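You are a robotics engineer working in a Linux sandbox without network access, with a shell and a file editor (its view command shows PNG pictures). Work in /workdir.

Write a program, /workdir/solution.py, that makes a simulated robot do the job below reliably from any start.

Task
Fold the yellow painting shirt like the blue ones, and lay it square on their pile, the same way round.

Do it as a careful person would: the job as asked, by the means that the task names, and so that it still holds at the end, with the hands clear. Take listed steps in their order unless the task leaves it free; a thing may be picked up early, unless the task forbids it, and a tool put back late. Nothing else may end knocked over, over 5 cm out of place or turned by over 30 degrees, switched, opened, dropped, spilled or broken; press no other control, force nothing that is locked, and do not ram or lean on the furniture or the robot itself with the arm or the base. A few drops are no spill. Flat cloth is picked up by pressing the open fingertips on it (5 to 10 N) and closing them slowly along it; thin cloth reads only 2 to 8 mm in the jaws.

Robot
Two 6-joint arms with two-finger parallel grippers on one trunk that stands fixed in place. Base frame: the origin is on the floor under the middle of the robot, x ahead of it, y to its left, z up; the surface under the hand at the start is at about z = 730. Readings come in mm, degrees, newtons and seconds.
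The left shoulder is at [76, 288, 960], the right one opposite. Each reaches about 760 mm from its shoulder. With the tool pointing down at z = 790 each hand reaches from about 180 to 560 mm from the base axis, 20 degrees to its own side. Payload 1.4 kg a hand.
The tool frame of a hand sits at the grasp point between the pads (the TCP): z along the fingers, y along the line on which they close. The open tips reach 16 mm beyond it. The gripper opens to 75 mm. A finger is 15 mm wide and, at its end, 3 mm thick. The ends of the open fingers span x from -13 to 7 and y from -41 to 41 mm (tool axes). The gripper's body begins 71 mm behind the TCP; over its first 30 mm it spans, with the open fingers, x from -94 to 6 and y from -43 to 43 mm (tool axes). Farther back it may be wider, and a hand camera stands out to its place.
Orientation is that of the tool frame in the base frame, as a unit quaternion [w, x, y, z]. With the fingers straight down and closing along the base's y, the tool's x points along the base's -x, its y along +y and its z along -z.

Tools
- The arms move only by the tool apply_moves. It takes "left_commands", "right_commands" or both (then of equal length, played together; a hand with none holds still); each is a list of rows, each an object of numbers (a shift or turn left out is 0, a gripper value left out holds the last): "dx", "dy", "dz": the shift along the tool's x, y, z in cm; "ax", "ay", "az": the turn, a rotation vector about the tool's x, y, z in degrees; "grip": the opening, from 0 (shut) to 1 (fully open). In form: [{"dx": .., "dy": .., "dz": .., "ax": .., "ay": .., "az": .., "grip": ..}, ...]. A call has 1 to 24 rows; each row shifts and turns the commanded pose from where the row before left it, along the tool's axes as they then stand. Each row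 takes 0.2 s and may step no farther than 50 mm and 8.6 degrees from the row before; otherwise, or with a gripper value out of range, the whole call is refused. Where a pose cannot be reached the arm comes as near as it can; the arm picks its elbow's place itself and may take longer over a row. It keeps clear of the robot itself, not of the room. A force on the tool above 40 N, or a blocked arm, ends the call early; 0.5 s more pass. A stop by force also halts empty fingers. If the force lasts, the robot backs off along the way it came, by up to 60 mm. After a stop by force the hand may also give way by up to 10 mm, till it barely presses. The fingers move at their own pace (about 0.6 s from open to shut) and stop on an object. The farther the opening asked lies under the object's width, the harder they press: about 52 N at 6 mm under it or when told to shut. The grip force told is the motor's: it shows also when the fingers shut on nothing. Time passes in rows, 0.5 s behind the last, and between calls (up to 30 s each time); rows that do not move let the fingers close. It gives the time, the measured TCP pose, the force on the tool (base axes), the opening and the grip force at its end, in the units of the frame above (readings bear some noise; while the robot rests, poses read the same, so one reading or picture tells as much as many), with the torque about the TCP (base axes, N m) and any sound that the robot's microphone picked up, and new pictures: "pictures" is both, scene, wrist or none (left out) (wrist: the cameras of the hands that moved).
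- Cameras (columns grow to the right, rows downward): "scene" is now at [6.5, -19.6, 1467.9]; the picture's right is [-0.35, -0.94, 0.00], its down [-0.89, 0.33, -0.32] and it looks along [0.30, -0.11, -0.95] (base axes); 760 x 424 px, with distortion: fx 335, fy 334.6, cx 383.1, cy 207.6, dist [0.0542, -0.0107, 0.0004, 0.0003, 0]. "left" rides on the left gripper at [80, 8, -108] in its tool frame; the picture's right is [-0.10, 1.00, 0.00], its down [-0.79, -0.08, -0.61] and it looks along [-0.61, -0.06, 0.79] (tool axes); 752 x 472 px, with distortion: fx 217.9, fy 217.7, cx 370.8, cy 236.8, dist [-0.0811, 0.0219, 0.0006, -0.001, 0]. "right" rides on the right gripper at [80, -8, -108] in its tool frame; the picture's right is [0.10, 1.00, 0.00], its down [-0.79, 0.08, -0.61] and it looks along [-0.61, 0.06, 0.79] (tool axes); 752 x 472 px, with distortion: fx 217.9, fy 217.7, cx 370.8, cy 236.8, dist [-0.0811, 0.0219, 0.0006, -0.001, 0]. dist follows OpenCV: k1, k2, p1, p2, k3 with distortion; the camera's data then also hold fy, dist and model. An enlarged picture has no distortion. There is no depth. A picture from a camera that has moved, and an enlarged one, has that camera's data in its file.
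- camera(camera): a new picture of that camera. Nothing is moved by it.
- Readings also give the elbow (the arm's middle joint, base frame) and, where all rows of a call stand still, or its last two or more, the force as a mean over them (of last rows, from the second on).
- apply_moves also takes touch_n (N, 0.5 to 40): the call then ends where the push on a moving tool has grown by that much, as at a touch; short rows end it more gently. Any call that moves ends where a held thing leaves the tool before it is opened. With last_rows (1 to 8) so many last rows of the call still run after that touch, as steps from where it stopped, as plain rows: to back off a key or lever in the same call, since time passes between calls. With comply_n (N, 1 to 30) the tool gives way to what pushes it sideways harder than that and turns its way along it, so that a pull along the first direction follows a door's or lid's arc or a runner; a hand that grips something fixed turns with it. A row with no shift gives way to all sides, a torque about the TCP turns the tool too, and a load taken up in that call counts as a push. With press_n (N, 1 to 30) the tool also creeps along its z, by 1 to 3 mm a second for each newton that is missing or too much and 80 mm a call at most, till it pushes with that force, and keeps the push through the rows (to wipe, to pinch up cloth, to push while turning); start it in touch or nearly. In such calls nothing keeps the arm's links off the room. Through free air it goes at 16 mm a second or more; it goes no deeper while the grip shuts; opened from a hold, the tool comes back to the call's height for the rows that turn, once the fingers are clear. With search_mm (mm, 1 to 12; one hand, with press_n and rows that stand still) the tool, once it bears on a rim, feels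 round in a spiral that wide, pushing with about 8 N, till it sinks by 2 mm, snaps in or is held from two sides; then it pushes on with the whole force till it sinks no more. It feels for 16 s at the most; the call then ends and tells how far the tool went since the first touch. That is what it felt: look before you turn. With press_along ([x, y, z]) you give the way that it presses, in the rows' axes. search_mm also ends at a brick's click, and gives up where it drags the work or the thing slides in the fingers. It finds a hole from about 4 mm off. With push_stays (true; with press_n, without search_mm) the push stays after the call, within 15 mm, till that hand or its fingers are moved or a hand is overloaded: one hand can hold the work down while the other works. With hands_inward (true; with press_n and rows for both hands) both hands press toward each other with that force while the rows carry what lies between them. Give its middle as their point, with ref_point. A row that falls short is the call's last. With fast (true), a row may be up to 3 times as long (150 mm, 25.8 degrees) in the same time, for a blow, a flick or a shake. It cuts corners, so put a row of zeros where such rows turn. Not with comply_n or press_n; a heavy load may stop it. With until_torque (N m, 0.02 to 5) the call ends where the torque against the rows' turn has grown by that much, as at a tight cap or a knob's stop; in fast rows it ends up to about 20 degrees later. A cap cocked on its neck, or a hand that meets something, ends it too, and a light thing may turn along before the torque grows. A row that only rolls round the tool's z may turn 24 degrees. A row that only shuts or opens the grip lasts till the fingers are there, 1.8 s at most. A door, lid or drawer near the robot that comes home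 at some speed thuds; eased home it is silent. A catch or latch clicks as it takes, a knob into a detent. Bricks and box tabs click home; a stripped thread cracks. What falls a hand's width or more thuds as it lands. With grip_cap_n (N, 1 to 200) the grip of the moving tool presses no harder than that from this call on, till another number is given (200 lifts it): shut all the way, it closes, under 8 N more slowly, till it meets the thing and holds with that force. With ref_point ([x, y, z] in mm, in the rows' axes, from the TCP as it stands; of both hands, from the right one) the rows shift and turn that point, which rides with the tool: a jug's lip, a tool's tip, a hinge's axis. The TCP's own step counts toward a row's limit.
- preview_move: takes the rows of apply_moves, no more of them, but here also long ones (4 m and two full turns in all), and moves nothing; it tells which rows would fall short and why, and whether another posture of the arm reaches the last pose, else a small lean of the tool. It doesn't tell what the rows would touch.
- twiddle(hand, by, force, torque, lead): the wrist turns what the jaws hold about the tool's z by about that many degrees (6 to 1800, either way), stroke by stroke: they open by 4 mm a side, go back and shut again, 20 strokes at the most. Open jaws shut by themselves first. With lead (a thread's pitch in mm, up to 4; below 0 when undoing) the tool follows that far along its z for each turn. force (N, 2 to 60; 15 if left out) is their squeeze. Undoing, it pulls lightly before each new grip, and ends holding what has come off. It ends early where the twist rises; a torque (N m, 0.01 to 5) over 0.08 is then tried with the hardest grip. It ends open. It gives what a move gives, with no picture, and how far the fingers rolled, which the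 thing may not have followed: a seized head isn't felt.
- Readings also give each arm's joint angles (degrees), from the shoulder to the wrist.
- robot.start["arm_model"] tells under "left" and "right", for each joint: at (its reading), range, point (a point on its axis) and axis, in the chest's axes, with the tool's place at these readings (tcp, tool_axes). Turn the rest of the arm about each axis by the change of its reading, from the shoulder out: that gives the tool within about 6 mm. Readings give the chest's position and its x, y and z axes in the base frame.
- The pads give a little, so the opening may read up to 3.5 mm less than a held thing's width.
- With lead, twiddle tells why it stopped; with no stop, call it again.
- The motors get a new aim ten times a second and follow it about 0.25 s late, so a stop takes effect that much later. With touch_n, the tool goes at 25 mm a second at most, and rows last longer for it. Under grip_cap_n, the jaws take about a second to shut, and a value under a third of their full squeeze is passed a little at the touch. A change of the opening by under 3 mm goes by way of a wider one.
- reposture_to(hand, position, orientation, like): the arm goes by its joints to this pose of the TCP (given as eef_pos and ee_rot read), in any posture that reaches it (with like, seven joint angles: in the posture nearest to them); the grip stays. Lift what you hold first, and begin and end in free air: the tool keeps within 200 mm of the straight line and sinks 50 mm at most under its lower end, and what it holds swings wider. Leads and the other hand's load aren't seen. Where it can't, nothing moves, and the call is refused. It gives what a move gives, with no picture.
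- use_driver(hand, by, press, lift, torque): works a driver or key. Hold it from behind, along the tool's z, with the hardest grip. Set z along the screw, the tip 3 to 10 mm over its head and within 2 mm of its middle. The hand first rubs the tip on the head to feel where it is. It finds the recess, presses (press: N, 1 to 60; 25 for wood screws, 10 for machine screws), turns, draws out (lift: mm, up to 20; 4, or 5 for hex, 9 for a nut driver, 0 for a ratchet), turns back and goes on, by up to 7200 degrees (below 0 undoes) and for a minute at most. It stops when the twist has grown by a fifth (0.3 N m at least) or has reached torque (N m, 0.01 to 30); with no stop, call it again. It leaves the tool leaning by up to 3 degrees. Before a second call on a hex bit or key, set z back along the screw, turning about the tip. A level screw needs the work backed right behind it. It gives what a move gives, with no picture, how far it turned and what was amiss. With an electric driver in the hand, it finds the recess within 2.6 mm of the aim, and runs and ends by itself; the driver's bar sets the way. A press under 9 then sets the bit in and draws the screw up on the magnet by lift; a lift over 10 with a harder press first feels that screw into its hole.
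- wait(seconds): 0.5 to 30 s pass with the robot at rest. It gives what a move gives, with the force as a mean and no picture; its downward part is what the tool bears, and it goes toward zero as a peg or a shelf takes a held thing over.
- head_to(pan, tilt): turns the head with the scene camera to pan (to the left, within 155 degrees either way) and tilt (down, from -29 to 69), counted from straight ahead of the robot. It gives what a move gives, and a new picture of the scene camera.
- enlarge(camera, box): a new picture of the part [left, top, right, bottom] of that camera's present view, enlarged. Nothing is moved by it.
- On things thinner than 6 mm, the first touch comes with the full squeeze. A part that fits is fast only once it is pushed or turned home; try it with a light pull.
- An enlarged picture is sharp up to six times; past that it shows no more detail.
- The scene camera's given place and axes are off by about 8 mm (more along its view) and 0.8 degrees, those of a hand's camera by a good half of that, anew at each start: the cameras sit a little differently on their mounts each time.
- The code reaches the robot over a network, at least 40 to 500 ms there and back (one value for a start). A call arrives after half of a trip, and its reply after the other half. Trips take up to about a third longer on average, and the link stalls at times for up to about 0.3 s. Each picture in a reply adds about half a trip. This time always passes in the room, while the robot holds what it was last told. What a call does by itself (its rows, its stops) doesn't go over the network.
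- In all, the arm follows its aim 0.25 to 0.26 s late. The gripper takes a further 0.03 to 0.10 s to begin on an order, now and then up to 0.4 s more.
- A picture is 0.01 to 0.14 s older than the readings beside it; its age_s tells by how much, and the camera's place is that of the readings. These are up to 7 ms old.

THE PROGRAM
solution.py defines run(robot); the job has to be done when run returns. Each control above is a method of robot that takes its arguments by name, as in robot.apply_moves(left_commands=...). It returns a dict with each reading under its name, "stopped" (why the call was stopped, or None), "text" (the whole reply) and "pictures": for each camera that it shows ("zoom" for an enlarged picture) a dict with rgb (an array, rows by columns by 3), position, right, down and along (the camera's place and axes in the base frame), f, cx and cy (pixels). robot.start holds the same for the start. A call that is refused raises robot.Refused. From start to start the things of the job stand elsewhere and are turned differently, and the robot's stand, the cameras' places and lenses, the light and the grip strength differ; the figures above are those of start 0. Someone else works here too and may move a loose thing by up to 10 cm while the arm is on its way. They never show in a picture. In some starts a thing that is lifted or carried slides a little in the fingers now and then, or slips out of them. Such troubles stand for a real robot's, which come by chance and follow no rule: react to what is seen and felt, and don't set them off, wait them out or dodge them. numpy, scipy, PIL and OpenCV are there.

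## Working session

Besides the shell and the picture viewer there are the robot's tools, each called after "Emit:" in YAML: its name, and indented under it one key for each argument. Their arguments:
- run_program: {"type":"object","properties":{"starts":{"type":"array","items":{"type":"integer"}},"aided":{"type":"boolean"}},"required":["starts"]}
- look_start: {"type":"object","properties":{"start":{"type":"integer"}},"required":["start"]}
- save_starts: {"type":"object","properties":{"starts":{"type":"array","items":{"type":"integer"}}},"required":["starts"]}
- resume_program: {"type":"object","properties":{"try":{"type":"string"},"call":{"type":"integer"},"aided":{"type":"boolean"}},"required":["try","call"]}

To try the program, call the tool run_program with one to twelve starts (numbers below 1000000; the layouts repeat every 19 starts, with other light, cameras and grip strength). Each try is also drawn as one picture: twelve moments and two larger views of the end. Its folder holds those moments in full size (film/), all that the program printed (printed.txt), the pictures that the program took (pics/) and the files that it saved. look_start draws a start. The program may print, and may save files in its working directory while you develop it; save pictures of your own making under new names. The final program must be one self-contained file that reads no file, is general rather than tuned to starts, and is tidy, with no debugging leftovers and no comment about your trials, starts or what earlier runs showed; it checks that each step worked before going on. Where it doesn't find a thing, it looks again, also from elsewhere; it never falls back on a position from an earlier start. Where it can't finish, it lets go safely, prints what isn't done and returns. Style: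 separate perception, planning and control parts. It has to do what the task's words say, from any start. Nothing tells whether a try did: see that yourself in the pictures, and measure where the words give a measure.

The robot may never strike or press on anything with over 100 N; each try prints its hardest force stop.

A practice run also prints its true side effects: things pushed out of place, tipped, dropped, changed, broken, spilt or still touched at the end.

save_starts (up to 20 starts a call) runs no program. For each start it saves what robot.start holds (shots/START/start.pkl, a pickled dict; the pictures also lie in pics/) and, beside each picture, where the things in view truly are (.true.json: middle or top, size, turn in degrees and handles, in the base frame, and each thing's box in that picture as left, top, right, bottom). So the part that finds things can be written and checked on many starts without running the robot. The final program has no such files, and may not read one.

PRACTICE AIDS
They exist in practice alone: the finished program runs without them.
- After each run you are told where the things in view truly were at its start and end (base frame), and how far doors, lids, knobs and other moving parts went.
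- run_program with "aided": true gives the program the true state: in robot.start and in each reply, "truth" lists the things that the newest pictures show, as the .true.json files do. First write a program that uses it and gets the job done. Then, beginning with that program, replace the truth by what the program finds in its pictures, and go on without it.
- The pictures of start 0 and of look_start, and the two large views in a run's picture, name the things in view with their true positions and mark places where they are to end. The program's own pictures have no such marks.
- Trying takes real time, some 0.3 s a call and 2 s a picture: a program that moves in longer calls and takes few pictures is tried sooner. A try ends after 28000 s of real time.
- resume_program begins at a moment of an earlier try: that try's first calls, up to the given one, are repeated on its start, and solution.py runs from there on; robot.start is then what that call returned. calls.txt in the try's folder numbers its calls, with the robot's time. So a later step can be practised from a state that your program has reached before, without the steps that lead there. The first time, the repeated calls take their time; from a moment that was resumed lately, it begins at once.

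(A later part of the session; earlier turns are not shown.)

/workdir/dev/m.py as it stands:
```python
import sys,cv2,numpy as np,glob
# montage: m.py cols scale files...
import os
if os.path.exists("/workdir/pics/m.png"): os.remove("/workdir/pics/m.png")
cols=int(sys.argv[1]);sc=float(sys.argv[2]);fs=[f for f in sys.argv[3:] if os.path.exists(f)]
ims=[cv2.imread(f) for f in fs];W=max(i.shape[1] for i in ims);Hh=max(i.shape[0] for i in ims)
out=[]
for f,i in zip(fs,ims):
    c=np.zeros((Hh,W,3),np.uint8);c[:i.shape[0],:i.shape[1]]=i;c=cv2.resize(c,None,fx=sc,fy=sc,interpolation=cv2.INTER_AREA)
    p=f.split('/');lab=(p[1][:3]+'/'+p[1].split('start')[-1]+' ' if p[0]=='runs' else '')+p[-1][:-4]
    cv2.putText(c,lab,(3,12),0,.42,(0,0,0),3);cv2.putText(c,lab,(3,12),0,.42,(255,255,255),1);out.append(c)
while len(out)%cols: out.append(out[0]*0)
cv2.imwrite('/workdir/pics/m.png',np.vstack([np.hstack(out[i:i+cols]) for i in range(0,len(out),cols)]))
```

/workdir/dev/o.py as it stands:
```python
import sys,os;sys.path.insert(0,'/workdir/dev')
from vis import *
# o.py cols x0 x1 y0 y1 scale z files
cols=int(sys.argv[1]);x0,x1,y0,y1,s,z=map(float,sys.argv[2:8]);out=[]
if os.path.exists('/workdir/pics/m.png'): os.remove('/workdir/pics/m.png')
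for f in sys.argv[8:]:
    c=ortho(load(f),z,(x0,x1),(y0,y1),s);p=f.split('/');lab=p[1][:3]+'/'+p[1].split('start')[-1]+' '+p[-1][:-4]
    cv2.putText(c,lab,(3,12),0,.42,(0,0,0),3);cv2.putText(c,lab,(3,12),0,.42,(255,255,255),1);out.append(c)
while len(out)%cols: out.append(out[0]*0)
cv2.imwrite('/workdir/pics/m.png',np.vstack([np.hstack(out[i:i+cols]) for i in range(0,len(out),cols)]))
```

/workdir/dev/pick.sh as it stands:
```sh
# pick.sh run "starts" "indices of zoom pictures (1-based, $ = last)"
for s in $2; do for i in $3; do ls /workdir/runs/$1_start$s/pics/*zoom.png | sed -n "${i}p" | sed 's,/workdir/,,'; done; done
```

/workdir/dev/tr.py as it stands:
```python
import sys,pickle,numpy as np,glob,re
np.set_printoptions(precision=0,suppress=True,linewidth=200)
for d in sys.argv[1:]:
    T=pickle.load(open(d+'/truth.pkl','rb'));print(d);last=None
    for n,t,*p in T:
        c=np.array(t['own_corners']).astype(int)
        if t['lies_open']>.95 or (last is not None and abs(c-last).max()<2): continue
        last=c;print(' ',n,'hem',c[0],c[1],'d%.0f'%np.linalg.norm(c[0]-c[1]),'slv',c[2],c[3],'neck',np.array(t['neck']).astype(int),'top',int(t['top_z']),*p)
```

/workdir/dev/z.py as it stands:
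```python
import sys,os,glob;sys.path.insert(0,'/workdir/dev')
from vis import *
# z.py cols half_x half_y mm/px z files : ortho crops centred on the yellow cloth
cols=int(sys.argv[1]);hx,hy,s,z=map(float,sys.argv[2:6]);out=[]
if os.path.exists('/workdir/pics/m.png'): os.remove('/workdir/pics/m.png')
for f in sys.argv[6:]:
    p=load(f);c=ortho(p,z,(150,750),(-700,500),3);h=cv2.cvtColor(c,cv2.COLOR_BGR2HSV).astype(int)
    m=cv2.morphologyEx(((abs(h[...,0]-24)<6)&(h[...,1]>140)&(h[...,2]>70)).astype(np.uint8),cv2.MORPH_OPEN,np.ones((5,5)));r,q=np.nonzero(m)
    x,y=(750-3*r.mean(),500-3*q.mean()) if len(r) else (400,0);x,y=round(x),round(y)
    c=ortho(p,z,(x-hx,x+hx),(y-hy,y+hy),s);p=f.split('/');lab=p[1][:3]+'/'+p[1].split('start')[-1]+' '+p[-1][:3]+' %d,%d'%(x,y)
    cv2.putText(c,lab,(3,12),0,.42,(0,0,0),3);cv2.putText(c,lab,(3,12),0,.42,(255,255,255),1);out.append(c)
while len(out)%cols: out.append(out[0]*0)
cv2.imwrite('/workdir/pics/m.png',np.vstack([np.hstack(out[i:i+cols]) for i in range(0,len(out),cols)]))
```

Emit:
run_program:
  starts: [38,39,40,26,43,48,51,52,53,55]
  aided: true

```text
start 38: the program ran to its end; ended at 167 s after 73 calls; force stops 0; side effects: none; picture: runs/020_start38/film.png
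truly, at the start (base frame, mm): yellow painting shirt middle [406.0, -83.0, 732.0], its own corners (two of the hem, then the upper outer ends) [[167.0, 73.0, 732.0], [182.0, -260.0, 732.0], [532.0, -330.0, 733.0], [509.0, 174.0, 733.0]], the middle of its top edge [609.0, -74.0, 732.0], 100% lying open; folded painting shirt middle [308.0, -483.0, 761.0], turned -89.0 degrees; folded painting shirt middle [306.0, -480.0, 740.0], turned -91.0 degrees
truly, at the end (base frame, mm): yellow painting shirt middle [270.0, -492.0, 783.0], its own corners (two of the hem, then the upper outer ends) [[412.0, -465.0, 788.0], [403.0, -511.0, 790.0], [261.0, -457.0, 777.0], [226.0, -444.0, 785.0]], the middle of its top edge [342.0, -539.0, 782.0], 30% lying open; folded painting shirt middle [308.0, -483.0, 761.0], turned -89.0 degrees; folded painting shirt middle [306.0, -480.0, 740.0], turned -91.0 degrees; door lever middle [-11.0, 501.0, 1021.0], turned to -0.0 degrees (shut 0.0, open 40.0)
truly, parts that move: door lever turns from 0 (shut) to 40 (open) degrees: -0 at the start, -0 to -0 on the way, -0 at the end

start 39: the program ran to its end; ended at 165 s after 72 calls; force stops 0; side effects: none; picture: runs/020_start39/film.png
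truly, at the start (base frame, mm): yellow painting shirt middle [416.0, 80.0, 732.0], its own corners (two of the hem, then the upper outer ends) [[196.0, 262.0, 732.0], [174.0, -70.0, 732.0], [514.0, -179.0, 733.0], [547.0, 324.0, 733.0]], the middle of its top edge [619.0, 67.0, 732.0], 100% lying open; folded painting shirt middle [308.0, -383.0, 761.0], turned -89.0 degrees; folded painting shirt middle [306.0, -380.0, 740.0], turned -91.0 degrees
truly, at the end (base frame, mm): yellow painting shirt middle [288.0, -412.0, 782.0], its own corners (two of the hem, then the upper outer ends) [[416.0, -427.0, 790.0], [380.0, -483.0, 772.0], [324.0, -364.0, 790.0], [314.0, -364.0, 781.0]], the middle of its top edge [388.0, -424.0, 792.0], 25% lying open; folded painting shirt middle [308.0, -383.0, 761.0], turned -89.0 degrees; folded painting shirt middle [306.0, -380.0, 740.0], turned -91.0 degrees
truly, parts that move: door lever turns from 0 (shut) to 40 (open) degrees: -0 at the start, -0 to -0 on the way, -0 at the end

start 40: the program ran to its end; ended at 134 s after 64 calls; force stops 0; side effects: class shirt is still touched; picture: runs/020_start40/film.png
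truly, at the start (base frame, mm): yellow painting shirt middle [470.0, -23.0, 732.0], its own corners (two of the hem, then the upper outer ends) [[263.0, 173.0, 732.0], [218.0, -156.0, 732.0], [549.0, -289.0, 733.0], [618.0, 211.0, 733.0]], the middle of its top edge [671.0, -51.0, 732.0], 100% lying open; folded painting shirt middle [358.0, -483.0, 761.0], turned -89.0 degrees; folded painting shirt middle [356.0, -480.0, 740.0], turned -91.0 degrees
truly, at the end (base frame, mm): yellow painting shirt middle [471.0, -444.0, 779.0], its own corners (two of the hem, then the upper outer ends) [[551.0, -389.0, 743.0], [565.0, -439.0, 745.0], [490.0, -399.0, 755.0], [434.0, -421.0, 811.0]], the middle of its top edge [540.0, -440.0, 738.0], 21% lying open; folded painting shirt middle [358.0, -483.0, 761.0], turned -89.0 degrees; folded painting shirt middle [356.0, -480.0, 740.0], turned -91.0 degrees
truly, parts that move: door lever turns from 0 (shut) to 40 (open) degrees: -0 at the start, -0 to -0 on the way, -0 at the end
^^^^^^^^^^
  File "solution.py", line 832, in follow
    self.go_through(self.route(keys), stride, opening)
    ~~~~~~~~~~~~~~~^^^^^^^^^^^^^^^^^^^^^^^^^^^^^^^^^^^
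  File "solution.py", line 824, in go_through
    raise Trouble("a place was out of reach")
<run_path>.Trouble: a place was out of reach

start 26: the program ran to its end; ended at 165 s after 72 calls; force stops 0; side effects: none; picture: runs/020_start26/film.png
truly, at the start (base frame, mm): yellow painting shirt middle [420.0, 84.0, 732.0], its own corners (two of the hem, then the upper outer ends) [[179.0, 237.0, 732.0], [199.0, -96.0, 732.0], [549.0, -161.0, 733.0], [520.0, 343.0, 733.0]], the middle of its top edge [623.0, 96.0, 732.0], 100% lying open; folded painting shirt middle [358.0, -383.0, 761.0], turned -89.0 degrees; folded painting shirt middle [356.0, -380.0, 740.0], turned -91.0 degrees
truly, at the end (base frame, mm): yellow painting shirt middle [333.0, -382.0, 783.0], its own corners (two of the hem, then the upper outer ends) [[433.0, -364.0, 785.0], [427.0, -404.0, 780.0], [365.0, -332.0, 787.0], [360.0, -425.0, 780.0]], the middle of its top edge [443.0, -376.0, 787.0], 26% lying open; door lever middle [39.0, 601.0, 1021.0], turned to -0.0 degrees (shut 0.0, open 40.0); folded painting shirt middle [358.0, -383.0, 761.0], turned -89.0 degrees; folded painting shirt middle [356.0, -380.0, 740.0], turned -91.0 degrees
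truly, parts that move: door lever turns from 0 (shut) to 40 (open) degrees: -0 at the start, -0 to -0 on the way, -0 at the end

start 43: the program ran to its end; ended at 160 s after 68 calls; force stops 0; side effects: none; picture: runs/020_start43/film.png
truly, at the start (base frame, mm): yellow painting shirt middle [488.0, 108.0, 732.0], its own corners (two of the hem, then the upper outer ends) [[242.0, 251.0, 732.0], [274.0, -80.0, 732.0], [626.0, -133.0, 733.0], [578.0, 370.0, 733.0]], the middle of its top edge [690.0, 127.0, 732.0], 100% lying open; folded painting shirt middle [408.0, -383.0, 761.0], turned -89.0 degrees; folded painting shirt middle [406.0, -380.0, 740.0], turned -91.0 degrees
truly, at the end (base frame, mm): yellow painting shirt middle [373.0, -392.0, 782.0], its own corners (two of the hem, then the upper outer ends) [[484.0, -361.0, 788.0], [482.0, -419.0, 787.0], [401.0, -343.0, 785.0], [390.0, -429.0, 780.0]], the middle of its top edge [468.0, -411.0, 780.0], 28% lying open; folded painting shirt middle [408.0, -383.0, 761.0], turned -89.0 degrees; folded painting shirt middle [406.0, -380.0, 740.0], turned -91.0 degrees

start 48: the program ran to its end; ended at 140 s after 57 calls; force stops 0; side effects: none; picture: runs/020_start48/film.png
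truly, at the start (base frame, mm): yellow painting shirt middle [447.0, 97.0, 732.0], its own corners (two of the hem, then the upper outer ends) [[247.0, 300.0, 732.0], [191.0, -29.0, 732.0], [518.0, -171.0, 733.0], [602.0, 326.0, 733.0]], the middle of its top edge [647.0, 63.0, 732.0], 100% lying open; folded painting shirt middle [358.0, -333.0, 761.0], turned -89.0 degrees; folded painting shirt middle [356.0, -330.0, 740.0], turned -91.0 degrees
truly, at the end (base frame, mm): yellow painting shirt middle [525.0, 36.0, 744.0], its own corners (two of the hem, then the upper outer ends) [[433.0, 122.0, 743.0], [522.0, 149.0, 744.0], [466.0, 54.0, 750.0], [507.0, -9.0, 748.0]], the middle of its top edge [532.0, 92.0, 760.0], 28% lying open; folded painting shirt middle [358.0, -333.0, 761.0], turned -89.0 degrees; folded painting shirt middle [356.0, -330.0, 740.0], turned -91.0 degrees
aim.axes)] for hand, aim in aims.items()}, 25)
    ~~~~~~~~~~~~~~~^^^^^^^^^^^^^^^^^^^^^^^^^^^^^^^^^^^^^^^^^^^^^^^^^^^^^^^^^^^^^^^^^^^^^^^^^^^^^^^^^^^^^^^^^^^^^^^^
  File "solution.py", line 824, in go_through
    raise Trouble("a place was out of reach")
<run_path>.Trouble: a place was out of reach

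start 51: the program ran to its end; ended at 154 s after 68 calls; force stops 0; side effects: none; picture: runs/020_start51/film.png
truly, at the start (base frame, mm): yellow painting shirt middle [414.0, 172.0, 732.0], its own corners (two of the hem, then the upper outer ends) [[189.0, 347.0, 732.0], [176.0, 15.0, 732.0], [519.0, -85.0, 733.0], [539.0, 419.0, 733.0]], the middle of its top edge [617.0, 164.0, 732.0], 100% lying open; folded painting shirt middle [308.0, -333.0, 761.0], turned -89.0 degrees; folded painting shirt middle [306.0, -330.0, 740.0], turned -91.0 degrees
truly, at the end (base frame, mm): yellow painting shirt middle [279.0, -348.0, 783.0], its own corners (two of the hem, then the upper outer ends) [[408.0, -332.0, 789.0], [390.0, -411.0, 785.0], [314.0, -311.0, 794.0], [259.0, -317.0, 785.0]], the middle of its top edge [368.0, -365.0, 777.0], 28% lying open; folded painting shirt middle [308.0, -333.0, 761.0], turned -89.0 degrees; folded painting shirt middle [306.0, -330.0, 740.0], turned -91.0 degrees

start 52: the program ran to its end; ended at 189 s after 72 calls; force stops 0; side effects: none; picture: runs/020_start52/film.png
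truly, at the start (base frame, mm): yellow painting shirt middle [470.0, 62.0, 732.0], its own corners (two of the hem, then the upper outer ends) [[217.0, 193.0, 732.0], [265.0, -136.0, 732.0], [620.0, -171.0, 733.0], [547.0, 328.0, 733.0]], the middle of its top edge [671.0, 91.0, 732.0], 100% lying open; folded painting shirt middle [358.0, -383.0, 761.0], turned -89.0 degrees; folded painting shirt middle [356.0, -380.0, 740.0], turned -91.0 degrees
truly, at the end (base frame, mm): yellow painting shirt middle [335.0, -419.0, 779.0], its own corners (two of the hem, then the upper outer ends) [[472.0, -403.0, 788.0], [430.0, -474.0, 779.0], [394.0, -395.0, 786.0], [282.0, -369.0, 777.0]], the middle of its top edge [427.0, -470.0, 784.0], 28% lying open; folded painting shirt middle [358.0, -383.0, 761.0], turned -89.0 degrees; folded painting shirt middle [356.0, -380.0, 740.0], turned -91.0 degrees

start 53: the program ran to its end; ended at 147 s after 68 calls; force stops 0; side effects: none; picture: runs/020_start53/film.png
truly, at the start (base frame, mm): yellow painting shirt middle [409.0, 33.0, 732.0], its own corners (two of the hem, then the upper outer ends) [[184.0, 208.0, 732.0], [171.0, -125.0, 732.0], [514.0, -224.0, 733.0], [534.0, 280.0, 733.0]], the middle of its top edge [612.0, 25.0, 732.0], 100% lying open; folded painting shirt middle [358.0, -433.0, 761.0], turned -89.0 degrees; folded painting shirt middle [356.0, -430.0, 740.0], turned -91.0 degrees
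truly, at the end (base frame, mm): yellow painting shirt middle [331.0, -452.0, 782.0], its own corners (two of the hem, then the upper outer ends) [[449.0, -442.0, 782.0], [433.0, -500.0, 784.0], [364.0, -402.0, 788.0], [327.0, -472.0, 784.0]], the middle of its top edge [422.0, -481.0, 777.0], 27% lying open; folded painting shirt middle [358.0, -433.0, 761.0], turned -89.0 degrees; folded painting shirt middle [356.0, -430.0, 740.0], turned -91.0 degrees
truly, parts that move: door lever turns from 0 (shut) to 40 (open) degrees: -0 at the start, -0 to -0 on the way, -0 at the end

start 55: the program ran to its end; ended at 168 s after 72 calls; force stops 0; side effects: none; picture: runs/020_start55/film.png
truly, at the start (base frame, mm): yellow painting shirt middle [460.0, 155.0, 732.0], its own corners (two of the hem, then the upper outer ends) [[240.0, 336.0, 732.0], [219.0, 4.0, 732.0], [559.0, -104.0, 733.0], [591.0, 400.0, 733.0]], the middle of its top edge [663.0, 143.0, 732.0], 100% lying open; folded painting shirt middle [358.0, -333.0, 761.0], turned -89.0 degrees; folded painting shirt middle [356.0, -330.0, 740.0], turned -91.0 degrees
truly, at the end (base frame, mm): yellow painting shirt middle [326.0, -354.0, 781.0], its own corners (two of the hem, then the upper outer ends) [[463.0, -318.0, 782.0], [443.0, -400.0, 787.0], [355.0, -307.0, 786.0], [312.0, -397.0, 780.0]], the middle of its top edge [408.0, -374.0, 778.0], 28% lying open; folded painting shirt middle [358.0, -333.0, 761.0], turned -89.0 degrees; folded painting shirt middle [356.0, -330.0, 740.0], turned -91.0 degrees
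```

```bash
cd /workdir; python3 dev/z.py 4 170 150 1 780 $(sh dev/pick.sh 020 "38 39 26 43 51 52 53 55" '$'); cp pics/m.png pics/m1.png; python3 dev/z.py 5 130 260 1.7 735 $(sh dev/pick.sh 020 "38 39 40 26 43 48 51 52 53 55" '6') $(sh dev/pick.sh 020 "38 39 40 26 43 48 51 52 53 55" '8')
```

```text
(no output)
```

View /workdir/pics/m1.png

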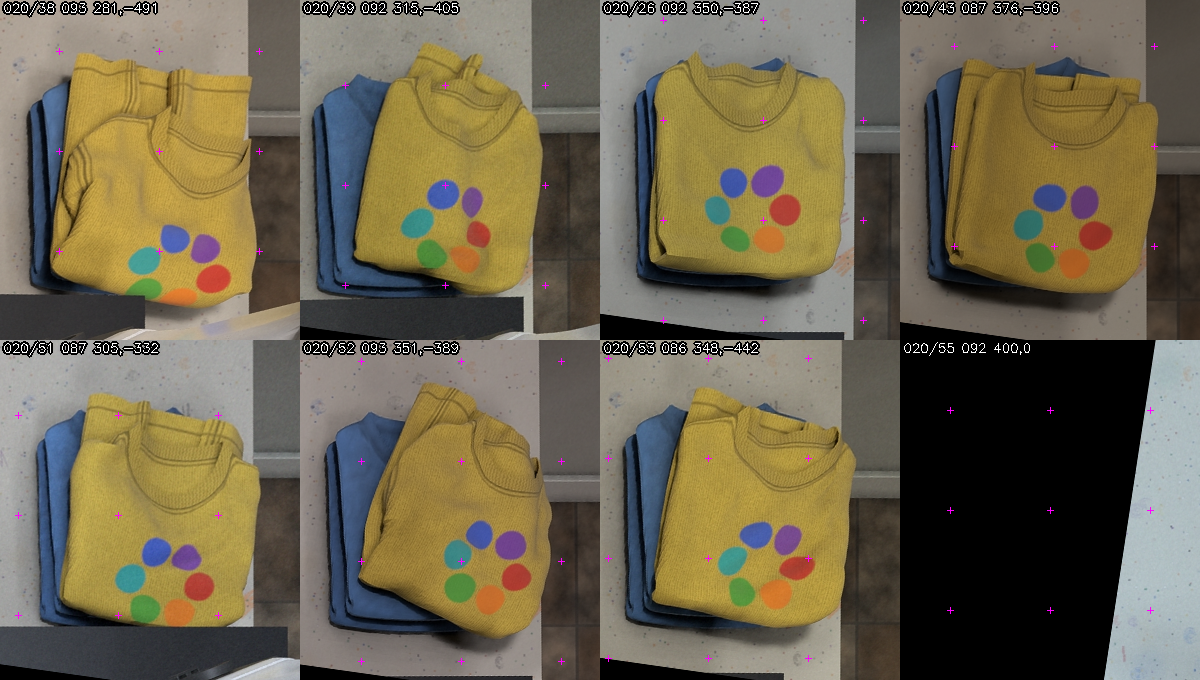

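View /workdir/pics/m.png

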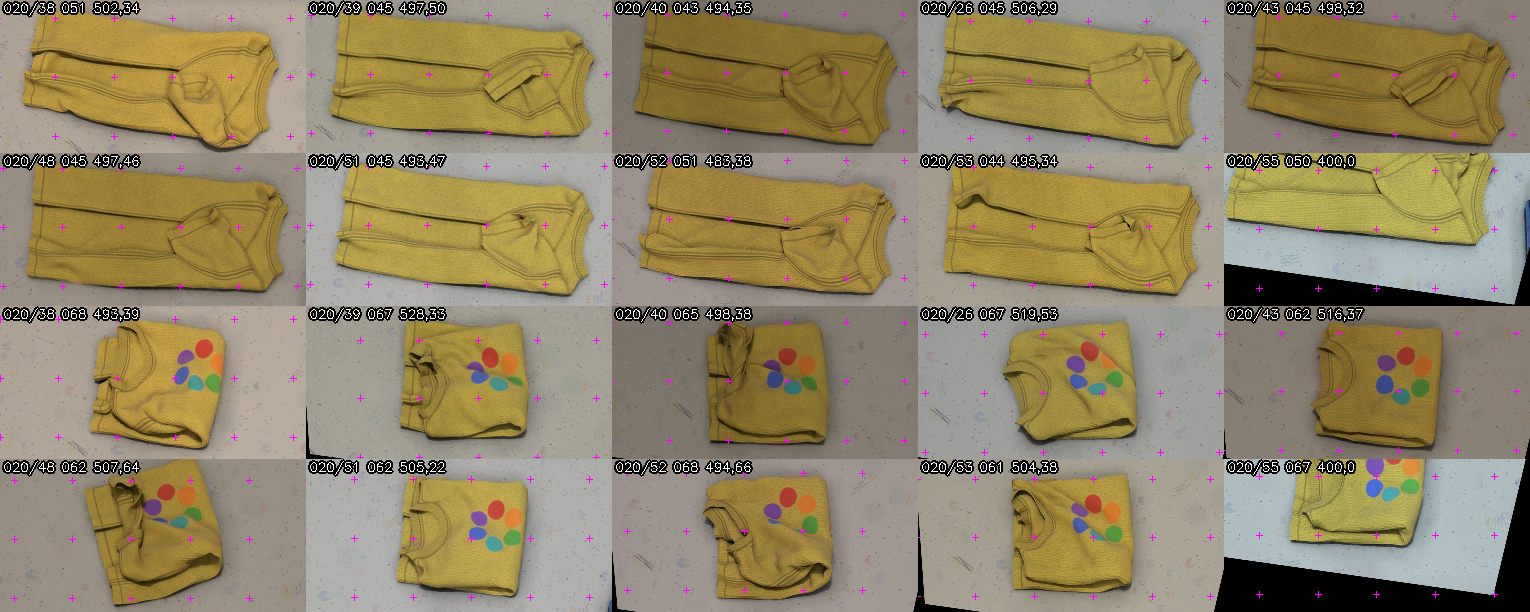

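```bash
cd /workdir && for s in 48 52 40 43; do echo "== $s"; awk '/fit_rectangle Y/{n++} n==1' runs/020_start$s/log.txt | grep -v _STATE | grep -v "fit_rectangle B" | cut -c1-170; done
```

```text
== 48
     fit_rectangle Y [495.   43.2] h-94.3 424x189
35 94s travel/take | l [ 410. -150.  820.] F[-1.  2.  1.] w38.1 | r [ 549. -155.  826.] F[ 9.  2. -0.] w38.4
     locate_hand [-4.1  9.6  0. ] [ 0.2 -0.1 -1.7] q1.00
     locate_hand [-10.2  11.2   0.1] [0.1 0.  0.2] q0.82
38 98s press/_pr | l [ 418. -165.  754.] F[-7.  9.  5.] w38.1 | r [ 558. -165.  755.] F[-4. -0.  4.] w38.4
39 99s press/_pr | l [ 417. -165.  754.] F[ 3. -4.  5.] w38.1 | r [ 558. -165.  754.] F[7. 2. 4.] w38.4
40 101s shut/pinch | l [ 419. -162.  754.] F[-3.  5.  5.] w2.5 | r [ 554. -161.  754.] F[9. 2. 5.] w3.4
41 102s shut/pinch | l [ 419. -162.  758.] F[ 3. -3. -2.] w2.5 | r [ 553. -163.  758.] F[-1. -0. -1.] w3.4
42 109s carry/fold_across | l [443.  65. 779.] F[ 3. -2.  2.] w2.4 | r [566.  54. 778.] F[-8. -6.  2.] w3.2
43 111s let_go/fold_across | l [436.  95. 770.] F[ 3. -2. -3.] w28.4 | r [576.  84. 781.] F[2. 0. 1.] w28.1
44 113s let_go/fold_across | l [414. 125. 854.] F[ 3. -1. -3.] w28.4 | r [541.  71. 857.] F[ 8.  6. -3.] w28.1
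45 121s travel/park | l [280. 333. 982.] F[ 2. -1.  1.] w28.4 | r [ 171. -546.  986.] F[-2.  4. -4.] w28.1
49 125s travel/stack | r [ 351. -326.  921.] F[-0. -1.  2.] w75.0
     locate_hand [3.8 8.7 0.2] [-0.   0.   0.4] q1.00
== 52
     fit_rectangle Y [481.4  38.4] h-96.8 418x184
39 109s travel/take | l [ 389. -153.  817.] F[-3.  3.  2.] w38.0 | r [ 514. -159.  825.] F[-1. -2.  1.] w37.7
     locate_hand [-2.8 22.3 -0.1] [-0.   0.1 -0.6] q0.98
     locate_hand [-9.5  6.8  0. ] [ 0.  -0.  -0.4] q0.76
42 114s press/_pr | l [ 397. -183.  764.] F[-4.  5.  8.] w38.0 | r [ 525. -163.  752.] F[3. 1. 4.] w37.7
43 116s press/_pr | l [ 396. -183.  764.] F[ 2. -4.  5.] w38.0 | r [ 524. -163.  751.] F[1. 0. 7.] w37.7
44 117s shut/pinch | l [ 398. -180.  764.] F[ 0. -1.  6.] w2.3 | r [ 522. -161.  750.] F[-5. -1.  7.] w3.8
45 119s shut/pinch | l [ 400. -179.  768.] F[-0.  1. -1.] w2.3 | r [ 518. -162.  758.] F[11.  3. -4.] w3.8
46 126s carry/fold_across | l [431.  51. 782.] F[-1.  0. -1.] w2.3 | r [539.  59. 774.] F[-6. -3.  2.] w3.5
47 128s let_go/fold_across | l [424.  85. 770.] F[ 0. -2.  2.] w28.4 | r [550.  90. 780.] F[-8. -9.  3.] w27.5
48 131s let_go/fold_across | l [402. 119. 852.] F[ 0. -2. -5.] w28.4 | r [520.  78. 858.] F[-2. -3. -1.] w27.5
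49 138s travel/park | l [274. 319. 984.] F[-3. -1. -2.] w28.4 | r [ 161. -534.  982.] F[-1.  4. -3.] w27.5
53 143s travel/stack | r [ 344. -376.  919.] F[-2.  2.  0.] w75.1
     locate_hand [-2.7  9.7  0.2] [-0.  0.  1.] q1.00
== 40
     fit_rectangle Y [492.7  37.7] h-97.8 425x185
35 81s travel/take | l [ 392. -138.  822.] F[-4.  6.  2.] w37.8 | r [ 525. -156.  824.] F[-11.  -3.   0.] w38.3
     locate_hand [-2.4  2.4 -0. ] [ 0.1  0.  -0.6] q1.00
     locate_hand [-4.9  7.7  0.1] [0.1 0.  0. ] q1.00
38 84s press/_pr | l [ 395. -142.  751.] F[-5.  6.  7.] w37.8 | r [ 533. -161.  752.] F[-6. -2.  4.] w38.3
39 85s press/_pr | l [ 394. -143.  750.] F[-6.  6.  8.] w37.8 | r [ 533. -162.  751.] F[4. 1. 6.] w38.3
40 86s shut/pinch | l [ 397. -140.  750.] F[-1.  0.  6.] w0.0 | r [ 529. -157.  751.] F[6. 4. 7.] w3.0
41 88s shut/pinch | l [ 395. -137.  757.] F[ 6. -8. -3.] w0.0 | r [ 528. -161.  760.] F[-5.  0.  0.] w3.0
42 89s press/_pr | l [ 394. -142.  752.] F[ 1. -2.  4.] w43.2
43 90s press/_pr | l [ 394. -141.  751.] F[ 1. -0.  7.] w43.2
44 91s shut/pinch | l [ 397. -139.  751.] F[ 3. -4.  5.] w5.1
45 93s shut/pinch | l [ 396. -137.  756.] F[-0. -0. -3.] w5.1
46 99s carry/fold_across | l [432.  91. 774.] F[-1. -0.  4.] w4.9 | r [558.  63. 779.] F[ 7.  6. -2.] w2.7
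47 101s let_go/fold_across | l [430. 121. 768.] F[-0. -1. -2.] w27.8 | r [564.  90. 776.] F[-4. -3.  2.] w27.8
48 103s let_go/fold_across | l [413. 155. 850.] F[-1. -0. -3.] w27.8 | r [533.  80. 860.] F[ 2.  2. -2.] w27.8
49 110s travel/park | l [269. 355. 982.] F[ 0. -1. -2.] w27.8 | r [ 163. -534.  984.] F[-3.  6. -4.] w27.8
53 112s travel/stack | r [ 349. -476.  924.] F[ 0. -0.  2.] w74.8
     locate_hand [7.2 7.9 0.1] [-0.  -0.  -0.4] q0.99
== 43
     fit_rectangle Y [495.3  32.3] h-98.3 421x177
35 91s travel/take | l [ 406. -147.  824.] F[ 4. -6. -1.] w37.8 | r [ 535. -161.  825.] F[-7. -3. -0.] w37.8
     locate_hand [-7.2 -4.5  0.1] [ 0.2 -0.1 -0.9] q1.00
     locate_hand [-5.1  6.4  0.1] [0.1 0.  0.7] q0.79
38 95s press/_pr | l [ 412. -140.  750.] F[-8.  9.  5.] w37.9 | r [ 538. -167.  752.] F[-0.  0.  3.] w37.8
39 96s press/_pr | l [ 411. -141.  749.] F[-6.  9.  8.] w37.8 | r [ 537. -167.  750.] F[-0. -0.  6.] w37.8
40 98s shut/pinch | l [ 415. -138.  750.] F[-2.  1.  6.] w3.0 | r [ 535. -163.  750.] F[-7. -1.  9.] w3.0
41 99s shut/pinch | l [ 413. -138.  755.] F[-4.  8.  1.] w2.9 | r [ 534. -166.  760.] F[-4. -2. -1.] w2.9
42 106s carry/fold_across | l [453. 100. 775.] F[-2.  0.  3.] w2.9 | r [565.  63. 780.] F[-12. -10.   3.] w2.9
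43 108s let_go/fold_across | l [452. 129. 771.] F[-0. -1. -1.] w27.9 | r [572.  93. 777.] F[10.  8. -2.] w27.8
44 110s let_go/fold_across | l [434. 162. 854.] F[-1. -1. -4.] w27.9 | r [541.  81. 861.] F[ 4.  3. -1.] w27.8
45 117s travel/park | l [282. 360. 981.] F[-1. -0. -1.] w27.9 | r [ 172. -535.  988.] F[-2.  4. -3.] w27.8
49 121s travel/stack | r [ 392. -377.  923.] F[ 4. -1.  3.] w74.7
     locate_hand [-1.8  8.8  0.2] [-0.   0.   0.4] q0.98
```

View /workdir/runs/020_start48/film.png

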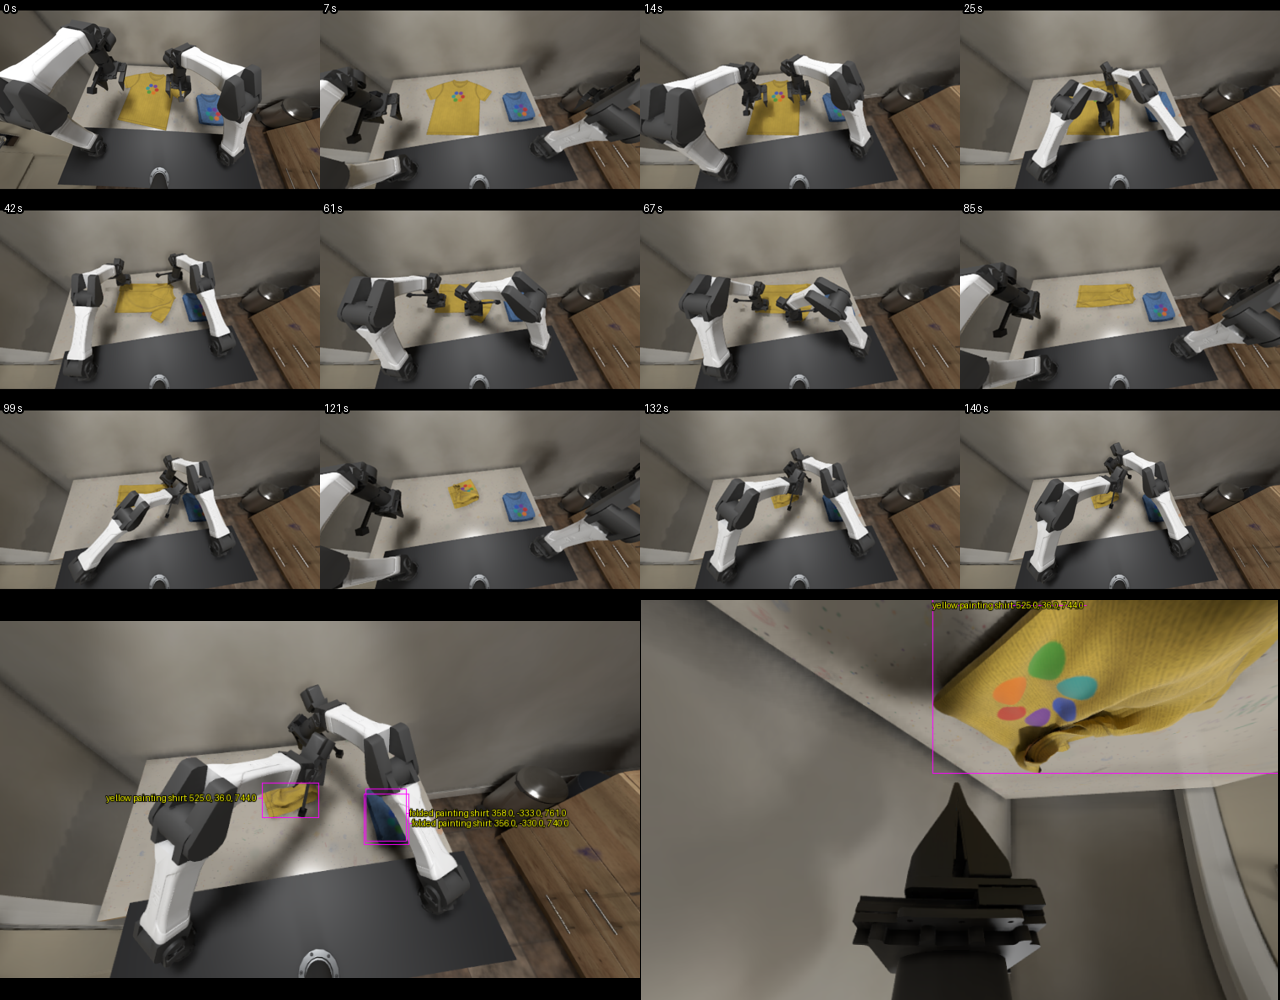

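```bash
cd /workdir && for d in runs/00[3-9]* runs/01[0-5]*; do echo -n "$(basename $d):$(ls $d/pics | grep -c zoom) "; done; echo; python3 dev/m.py 6 0.3 $(for d in runs/009* runs/010* runs/011* runs/012* runs/014* runs/015*; do ls $d/pics/*zoom.png | tail -1; done)
```

```text
003_start0:4 004_start3:2 005_start3:2 005_start4:2 005_start8:2 006_start11:6 006_start18:6 006_start3:6 006_start4:6 006_start6:6 006_start8:6 007_start1:6 007_start10:4 007_start11:4 007_start18:6 007_start3:6 007_start4:6 007_start6:6 007_start8:4 008_start11:6 008_start12:6 008_start18:6 008_start2:6 008_start3:6 008_start4:6 009_start1:0 009_start2:0 010_start1:0 010_start2:0 010_start3:0 010_start4:0 011_start1:0 011_start2:0 011_start3:0 012_start0:4 012_start13:4 012_start17:16 012_start3:16 012_start5:4 012_start8:16 013_start12:22 013_start13:20 013_start17:22 013_start3:22 013_start5:10 013_start8:22 014_start3:4 015_start0:0 ls: cannot access 'runs/009_start1/pics/*zoom.png': No such file or directory
ls: cannot access 'runs/009_start2/pics/*zoom.png': No such file or directory
ls: cannot access 'runs/010_start1/pics/*zoom.png': No such file or directory
ls: cannot access 'runs/010_start2/pics/*zoom.png': No such file or directory
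ls: cannot access 'runs/010_start3/pics/*zoom.png': No such file or directory
ls: cannot access 'runs/010_start4/pics/*zoom.png': No such file or directory
ls: cannot access 'runs/011_start1/pics/*zoom.png': No such file or directory
ls: cannot access 'runs/011_start2/pics/*zoom.png': No such file or directory
ls: cannot access 'runs/011_start3/pics/*zoom.png': No such file or directory
ls: cannot access 'runs/015_start0/pics/*zoom.png': No such file or directory
```

View /workdir/pics/m.png

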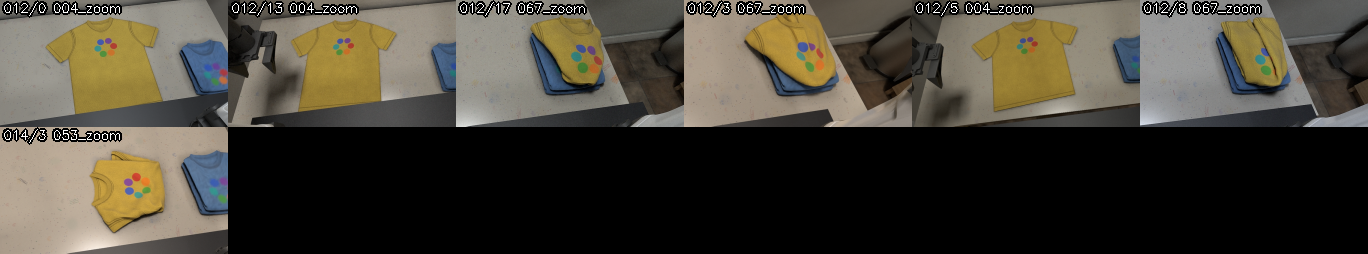

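```bash
cd /workdir && python3 dev/o.py 6 170 700 -560 -60 2 780 $(sh dev/pick.sh 020 "26 39 53 38" '10 11 12'); for s in 26 39 53 38; do echo "== $s"; awk '/fit_rectangle Y/{n++} n==2' runs/020_start$s/log.txt | grep -v _STATE | cut -c1-170 | grep -v "press/\|travel"; done
```

```text
== 26
     fit_rectangle Y [514.3  48.6] h95.3 202x181
     locate_hand [ 1.4 -3.8 -0.1] [-0.1  0.1 -0.4] q0.90
     locate_hand [ 6.1 12.4 -0. ] [-0.  -0.   0.3] q0.92
60 141s shut/pinch | l [447. -46. 759.] F[2. 1. 5.] w9.0 | r [570. -43. 735.] F[-2. -0.  8.] w8.1
61 142s shut/pinch | l [447. -47. 762.] F[ 3. -3. -1.] w8.7 | r [568. -46. 743.] F[12.  4. -4.] w5.1
62 147s carry/stack | l [ 434. -224.  840.] F[ 0. -1. -1.] w8.4 | r [ 512. -320.  821.] F[ 5.  0. -1.] w4.8
64 151s carry/stack | l [ 368. -294.  853.] F[-4.  5. -2.] w8.4 | r [ 363. -409.  824.] F[ 2.  3. -2.] w4.8
66 154s carry/stack | l [ 261. -301.  820.] F[-0. -1. -1.] w8.4 | r [ 267. -416.  807.] F[7. 4. 3.] w4.5
68 156s let_go/stack | l [ 256. -286.  807.] F[ 2. -3. -0.] w28.5 | r [ 253. -429.  805.] F[4. 1. 1.] w27.6
69 158s let_go/stack | l [ 250. -251.  892.] F[-0. -1. -2.] w28.5 | r [ 257. -433.  904.] F[ 0.  0. -1.] w27.6
     fit_rectangle B [ 353.1 -294.2] h0.2 197x5
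== 39
     fit_rectangle Y [527.1  23.4] h88.5 206x182
     locate_hand [ 0.5 -7.4 -0.1] [-0.1  0.1 -0.7] q0.87
     locate_hand [-0.5 -2.9 -0. ] [ 0.  -0.   1.2] q0.85
60 139s shut/pinch | l [462. -83. 766.] F[ 1. -1.  5.] w6.4 | r [579. -58. 759.] F[0. 1. 6.] w6.2
61 140s shut/pinch | l [462. -84. 768.] F[-0.  0.  1.] w6.2 | r [581. -59. 764.] F[11.  5. -2.] w6.1
62 145s carry/stack | l [ 377. -271.  833.] F[  6. -12.  -2.] w6.1 | r [ 460. -349.  842.] F[ 3.  0. -1.] w5.0
64 150s carry/stack | l [ 322. -335.  841.] F[-0.  0.  1.] w5.1 | r [ 312. -445.  848.] F[-0.  2. -2.] w4.6
66 153s carry/stack | l [ 225. -349.  822.] F[-2.  1. -0.] w5.0 | r [ 198. -463.  820.] F[2. 0. 2.] w4.6
68 155s let_go/stack | l [ 211. -348.  818.] F[ 2. -2.  1.] w28.0 | r [ 186. -460.  818.] F[ 1. -1.  0.] w27.5
69 158s let_go/stack | l [ 221. -307.  879.] F[ 0. -1. -0.] w27.8 | r [ 180. -467.  921.] F[ 0.  0. -1.] w27.5
     fit_rectangle B [ 303.9 -316.8] h2.6 211x54
== 53
     fit_rectangle Y [501.9  37.4] h91.4 201x182
     locate_hand [ 2.4 -3.  -0.1] [-0.1  0.1 -0.4] q0.99
     locate_hand [ 2.1 -3.1 -0.1] [-0.1 -0.   0.8] q0.87
56 124s shut/pinch | l [433. -50. 756.] F[ 3. -3.  5.] w7.5 | r [562. -41. 757.] F[-2.  0.  6.] w5.8
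57 124s shut/pinch | l [432. -49. 760.] F[1. 1. 0.] w7.5 | r [562. -41. 762.] F[-8. -3.  1.] w4.9
58 130s carry/stack | l [ 422. -297.  834.] F[-7. 14.  2.] w7.0 | r [ 511. -394.  843.] F[ 7. -3. -3.] w4.9
60 133s carry/stack | l [ 365. -359.  834.] F[-2.  8.  2.] w7.0 | r [ 355. -490.  844.] F[ 3. -0.  0.] w4.6
62 136s carry/stack | l [ 266. -370.  812.] F[2. 0. 1.] w7.0 | r [ 242. -502.  818.] F[ 3. -1.  1.] w4.6
64 138s let_go/stack | l [ 248. -369.  812.] F[ 2. -2. -1.] w28.1 | r [ 231. -503.  817.] F[ 4. -5. -2.] w27.5
65 140s let_go/stack | l [ 249. -329.  878.] F[-1.  1. -1.] w28.1 | r [ 206. -503.  914.] F[ 1.  1. -2.] w27.5
     fit_rectangle B [ 349.3 -361.5] h1.9 204x36
== 38
     fit_rectangle Y [488.6  33.3] h82.3 203x194
     locate_hand [ 2.5  0.3 -0.1] [-0.   0.1 -0.6] q0.96
     locate_hand [ 6.4 -1.6  0. ] [ 0. -0. -0.] q0.79
61 140s shut/pinch | l [431. -42. 760.] F[ 1. -1.  4.] w7.6 | r [563. -54. 750.] F[-10.  -5.   8.] w6.3
62 141s shut/pinch | l [432. -43. 764.] F[-1.  2. -0.] w7.6 | r [563. -57. 761.] F[13.  7. -2.] w6.3
63 148s carry/stack | l [ 377. -337.  846.] F[ 3. -6. -1.] w7.3 | r [ 462. -436.  840.] F[ 3. -3. -2.] w5.9
65 151s carry/stack | l [ 321. -398.  842.] F[-4.  6.  2.] w5.0 | r [ 307. -525.  839.] F[ 6. -3. -1.] w5.9
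67 155s carry/stack | l [ 216. -410.  819.] F[-2.  8.  2.] w5.0 | r [ 193. -528.  812.] F[ 0. -1. -2.] w5.9
69 157s let_go/stack | l [ 206. -406.  813.] F[  3. -10.  -2.] w27.7 | r [ 182. -538.  812.] F[ 1.  0. -1.] w27.7
70 159s let_go/stack | l [ 219. -364.  874.] F[  3. -11.  -2.] w27.7 | r [ 155. -531.  907.] F[-0. -2. -2.] w27.7
     fit_rectangle B [ 284.9 -403.9] h-6.7 173x14
```

View /workdir/pics/m.png

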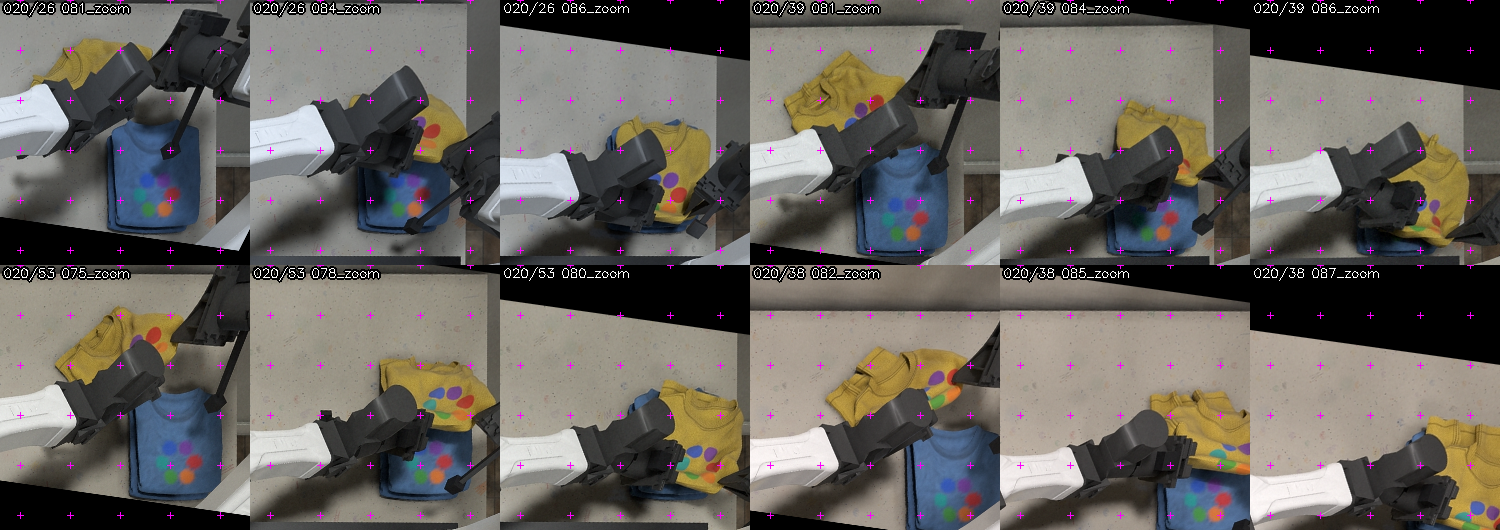

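```bash
cd /workdir && for s in 38 39 40 26 43 48 51 52 53 55; do python3 dev/tr.py runs/020_start$s | sed -n '1p;3,4p' | cut -c1-125; awk '/fit_rectangle Y/{n++} n==1' runs/020_start$s/log.txt | grep "carry\|locate" | head -3| cut -c1-110; done; python3 dev/z.py 4 125 135 0.72 745 $(sh dev/pick.sh 020 "38 39 40 26 48 52 53 51" '8')
```

```text
runs/020_start38
  38 hem [516 259 754] [566 254 742] d52 slv [454 -83 743] [498 -54 744] neck [ 496 -154  732] top 774 [([308.0, -483.0], -89
  51 hem [463 146 744] [521 149 742] d58 slv [470  -4 735] [461 -28 746] neck [547 106 751] top 782 [([308.0, -483.0], -89.0)
     locate_hand [-6.7  9.3 -0.1] [-0.1  0.1 -0.2] q0.93
     locate_hand [-2.3 -4.3  0.1] [ 0.   0.  -0.7] q0.99
47 114s carry/fold_across | l [473.  92. 775.] F[-1. -1.  3.] w2.6 | r [586.  62. 773.] F[-10. -10.   3.] w2.6
runs/020_start39
  33 hem [464 256 745] [533 250 742] d69 slv [415 -82 736] [494 -95 756] neck [ 467 -169  732] top 764 [([308.0, -383.0], -89
  50 hem [487 122 747] [553 119 740] d66 slv [464  18 749] [465   7 740] neck [504  85 760] top 778 [([308.0, -383.0], -89.0)
     locate_hand [-5.6 20.6 -0.2] [-0.1  0.2 -0.7] q0.95
     locate_hand [-5.1 10.9  0. ] [-0. -0. -1.] q0.63
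46 112s carry/fold_across | l [440.  61. 775.] F[-2. -0. -3.] w2.4 | r [542.  66. 777.] F[-8. -6.  3.] w4.5
runs/020_start40
  33 hem [494 243 743] [548 236 748] d55 slv [414 -85 738] [497 -77 759] neck [ 465 -175  732] top 761 [([358.0, -483.0], -89
  50 hem [457 127 744] [510 130 747] d53 slv [450  61 750] [455 -27 747] neck [517  87 757] top 782 [([358.0, -483.0], -89.0)
     locate_hand [-2.4  2.4 -0. ] [ 0.1  0.  -0.6] q1.00
     locate_hand [-4.9  7.7  0.1] [0.1 0.  0. ] q1.00
46 99s carry/fold_across | l [432.  91. 774.] F[-1. -0.  4.] w4.9 | r [558.  63. 779.] F[ 7.  6. -2.] w2.7
runs/020_start26
  33 hem [473 248 752] [536 242 743] d64 slv [417 -90 738] [526 -89 755] neck [ 458 -173  732] top 759 [([358.0, -383.0], -89
  50 hem [469 129 738] [513 137 739] d45 slv [453  63 748] [541  81 738] neck [476 144 732] top 777 [([358.0, -383.0], -89.0)
     locate_hand [-10.1  10.5  -0.1] [ 0.   0.1 -0.5] q0.98
     locate_hand [  0.3 -14.7  -0. ] [-0.1 -0.  -0.9] q0.87
46 113s carry/fold_across | l [440.  84. 774.] F[-4. -1.  1.] w3.0 | r [552.  60. 758.] F[-0. -2.  2.] w3.9
runs/020_start43
  33 hem [495 234 743] [553 234 744] d58 slv [425 -85 736] [ 515 -102  750] neck [ 480 -176  732] top 764 [([408.0, -383.0], 
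  46 hem [479 127 743] [539 130 741] d60 slv [462  51 749] [556  40 738] neck [530 128 738] top 769 [([408.0, -383.0], -89.0)
     locate_hand [-7.2 -4.5  0.1] [ 0.2 -0.1 -0.9] q1.00
     locate_hand [-5.1  6.4  0.1] [0.1 0.  0.7] q0.79
42 106s carry/fold_across | l [453. 100. 775.] F[-2.  0.  3.] w2.9 | r [565.  63. 780.] F[-12. -10.   3.] w2.9
runs/020_start48
  33 hem [469 241 743] [548 235 744] d79 slv [427 -93 736] [516 -76 756] neck [ 486 -183  732] top 762 [([358.0, -333.0], -89
  46 hem [433 122 743] [522 149 744] d93 slv [466  54 750] [507  -9 748] neck [532  92 760] top 797 [([358.0, -333.0], -89.0)
     locate_hand [-4.1  9.6  0. ] [ 0.2 -0.1 -1.7] q1.00
     locate_hand [-10.2  11.2   0.1] [0.1 0.  0.2] q0.82
42 109s carry/fold_across | l [443.  65. 779.] F[ 3. -2.  2.] w2.4 | r [566.  54. 778.] F[-8. -6.  2.] w3.2
runs/020_start51
  33 hem [471 253 749] [543 249 743] d72 slv [412 -85 737] [497 -75 751] neck [ 468 -170  732] top 764 [([308.0, -333.0], -89
  46 hem [466 124 749] [540 121 741] d74 slv [447  37 759] [474 -22 745] neck [502 103 737] top 768 [([308.0, -333.0], -89.0)
     locate_hand [-3.1  3.7  0. ] [ 0.2 -0.1 -1.8] q0.99
     locate_hand [-2.4  3.5  0.1] [0.1 0.  0.9] q0.84
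42 104s carry/fold_across | l [433.  84. 773.] F[-4. -1.  1.] w3.1 | r [548.  60. 776.] F[-10. -10.   2.] w2.4
runs/020_start52
  37 hem [454 250 743] [527 238 738] d74 slv [401 -98 736] [483 -77 751] neck [ 466 -172  732] top 766 [([358.0, -383.0], -89
  50 hem [424 146 740] [495 152 736] d71 slv [443  66 746] [471 -37 742] neck [492 136 739] top 793 [([358.0, -383.0], -89.0)
     locate_hand [-2.8 22.3 -0.1] [-0.   0.1 -0.6] q0.98
     locate_hand [-9.5  6.8  0. ] [ 0.  -0.  -0.4] q0.76
46 126s carry/fold_across | l [431.  51. 782.] F[-1.  0. -1.] w2.3 | r [539.  59. 774.] F[-6. -3.  2.] w3.5
runs/020_start53
  33 hem [473 243 742] [528 229 745] d57 slv [408 -83 740] [496 -70 746] neck [ 479 -173  732] top 761 [([358.0, -433.0], -89
  46 hem [464 132 745] [521 130 745] d57 slv [443  47 750] [520  29 744] neck [520 118 739] top 774 [([358.0, -433.0], -89.0)
     locate_hand [-8.   5.  -0.2] [-0.2  0.3  0.2] q1.00
     locate_hand [-7.9  8.6  0.1] [0.2 0.  0.5] q0.97
42 98s carry/fold_across | l [432.  84. 776.] F[-2. -0.  2.] w3.5 | r [550.  63. 777.] F[-8. -7.  2.] w2.9
runs/020_start55
  37 hem [466 255 745] [541 239 744] d77 slv [398 -81 735] [521 -77 751] neck [ 453 -172  732] top 758 [([358.0, -333.0], -89
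  50 hem [438 151 741] [517 142 742] d80 slv [425  48 748] [526  12 739] neck [481 119 736] top 778 [([358.0, -333.0], -89.0)
     locate_hand [ 0.   5.4 -0.1] [ 0.1  0.1 -1.1] q0.98
     locate_hand [-4.3  4.8  0.1] [-0.   0.  -0.3] q1.00
46 114s carry/fold_across | l [425.  97. 772.] F[-4.  1.  4.] w2.6 | r [544.  71. 774.] F[-10. -10.   2.] w3.4
```

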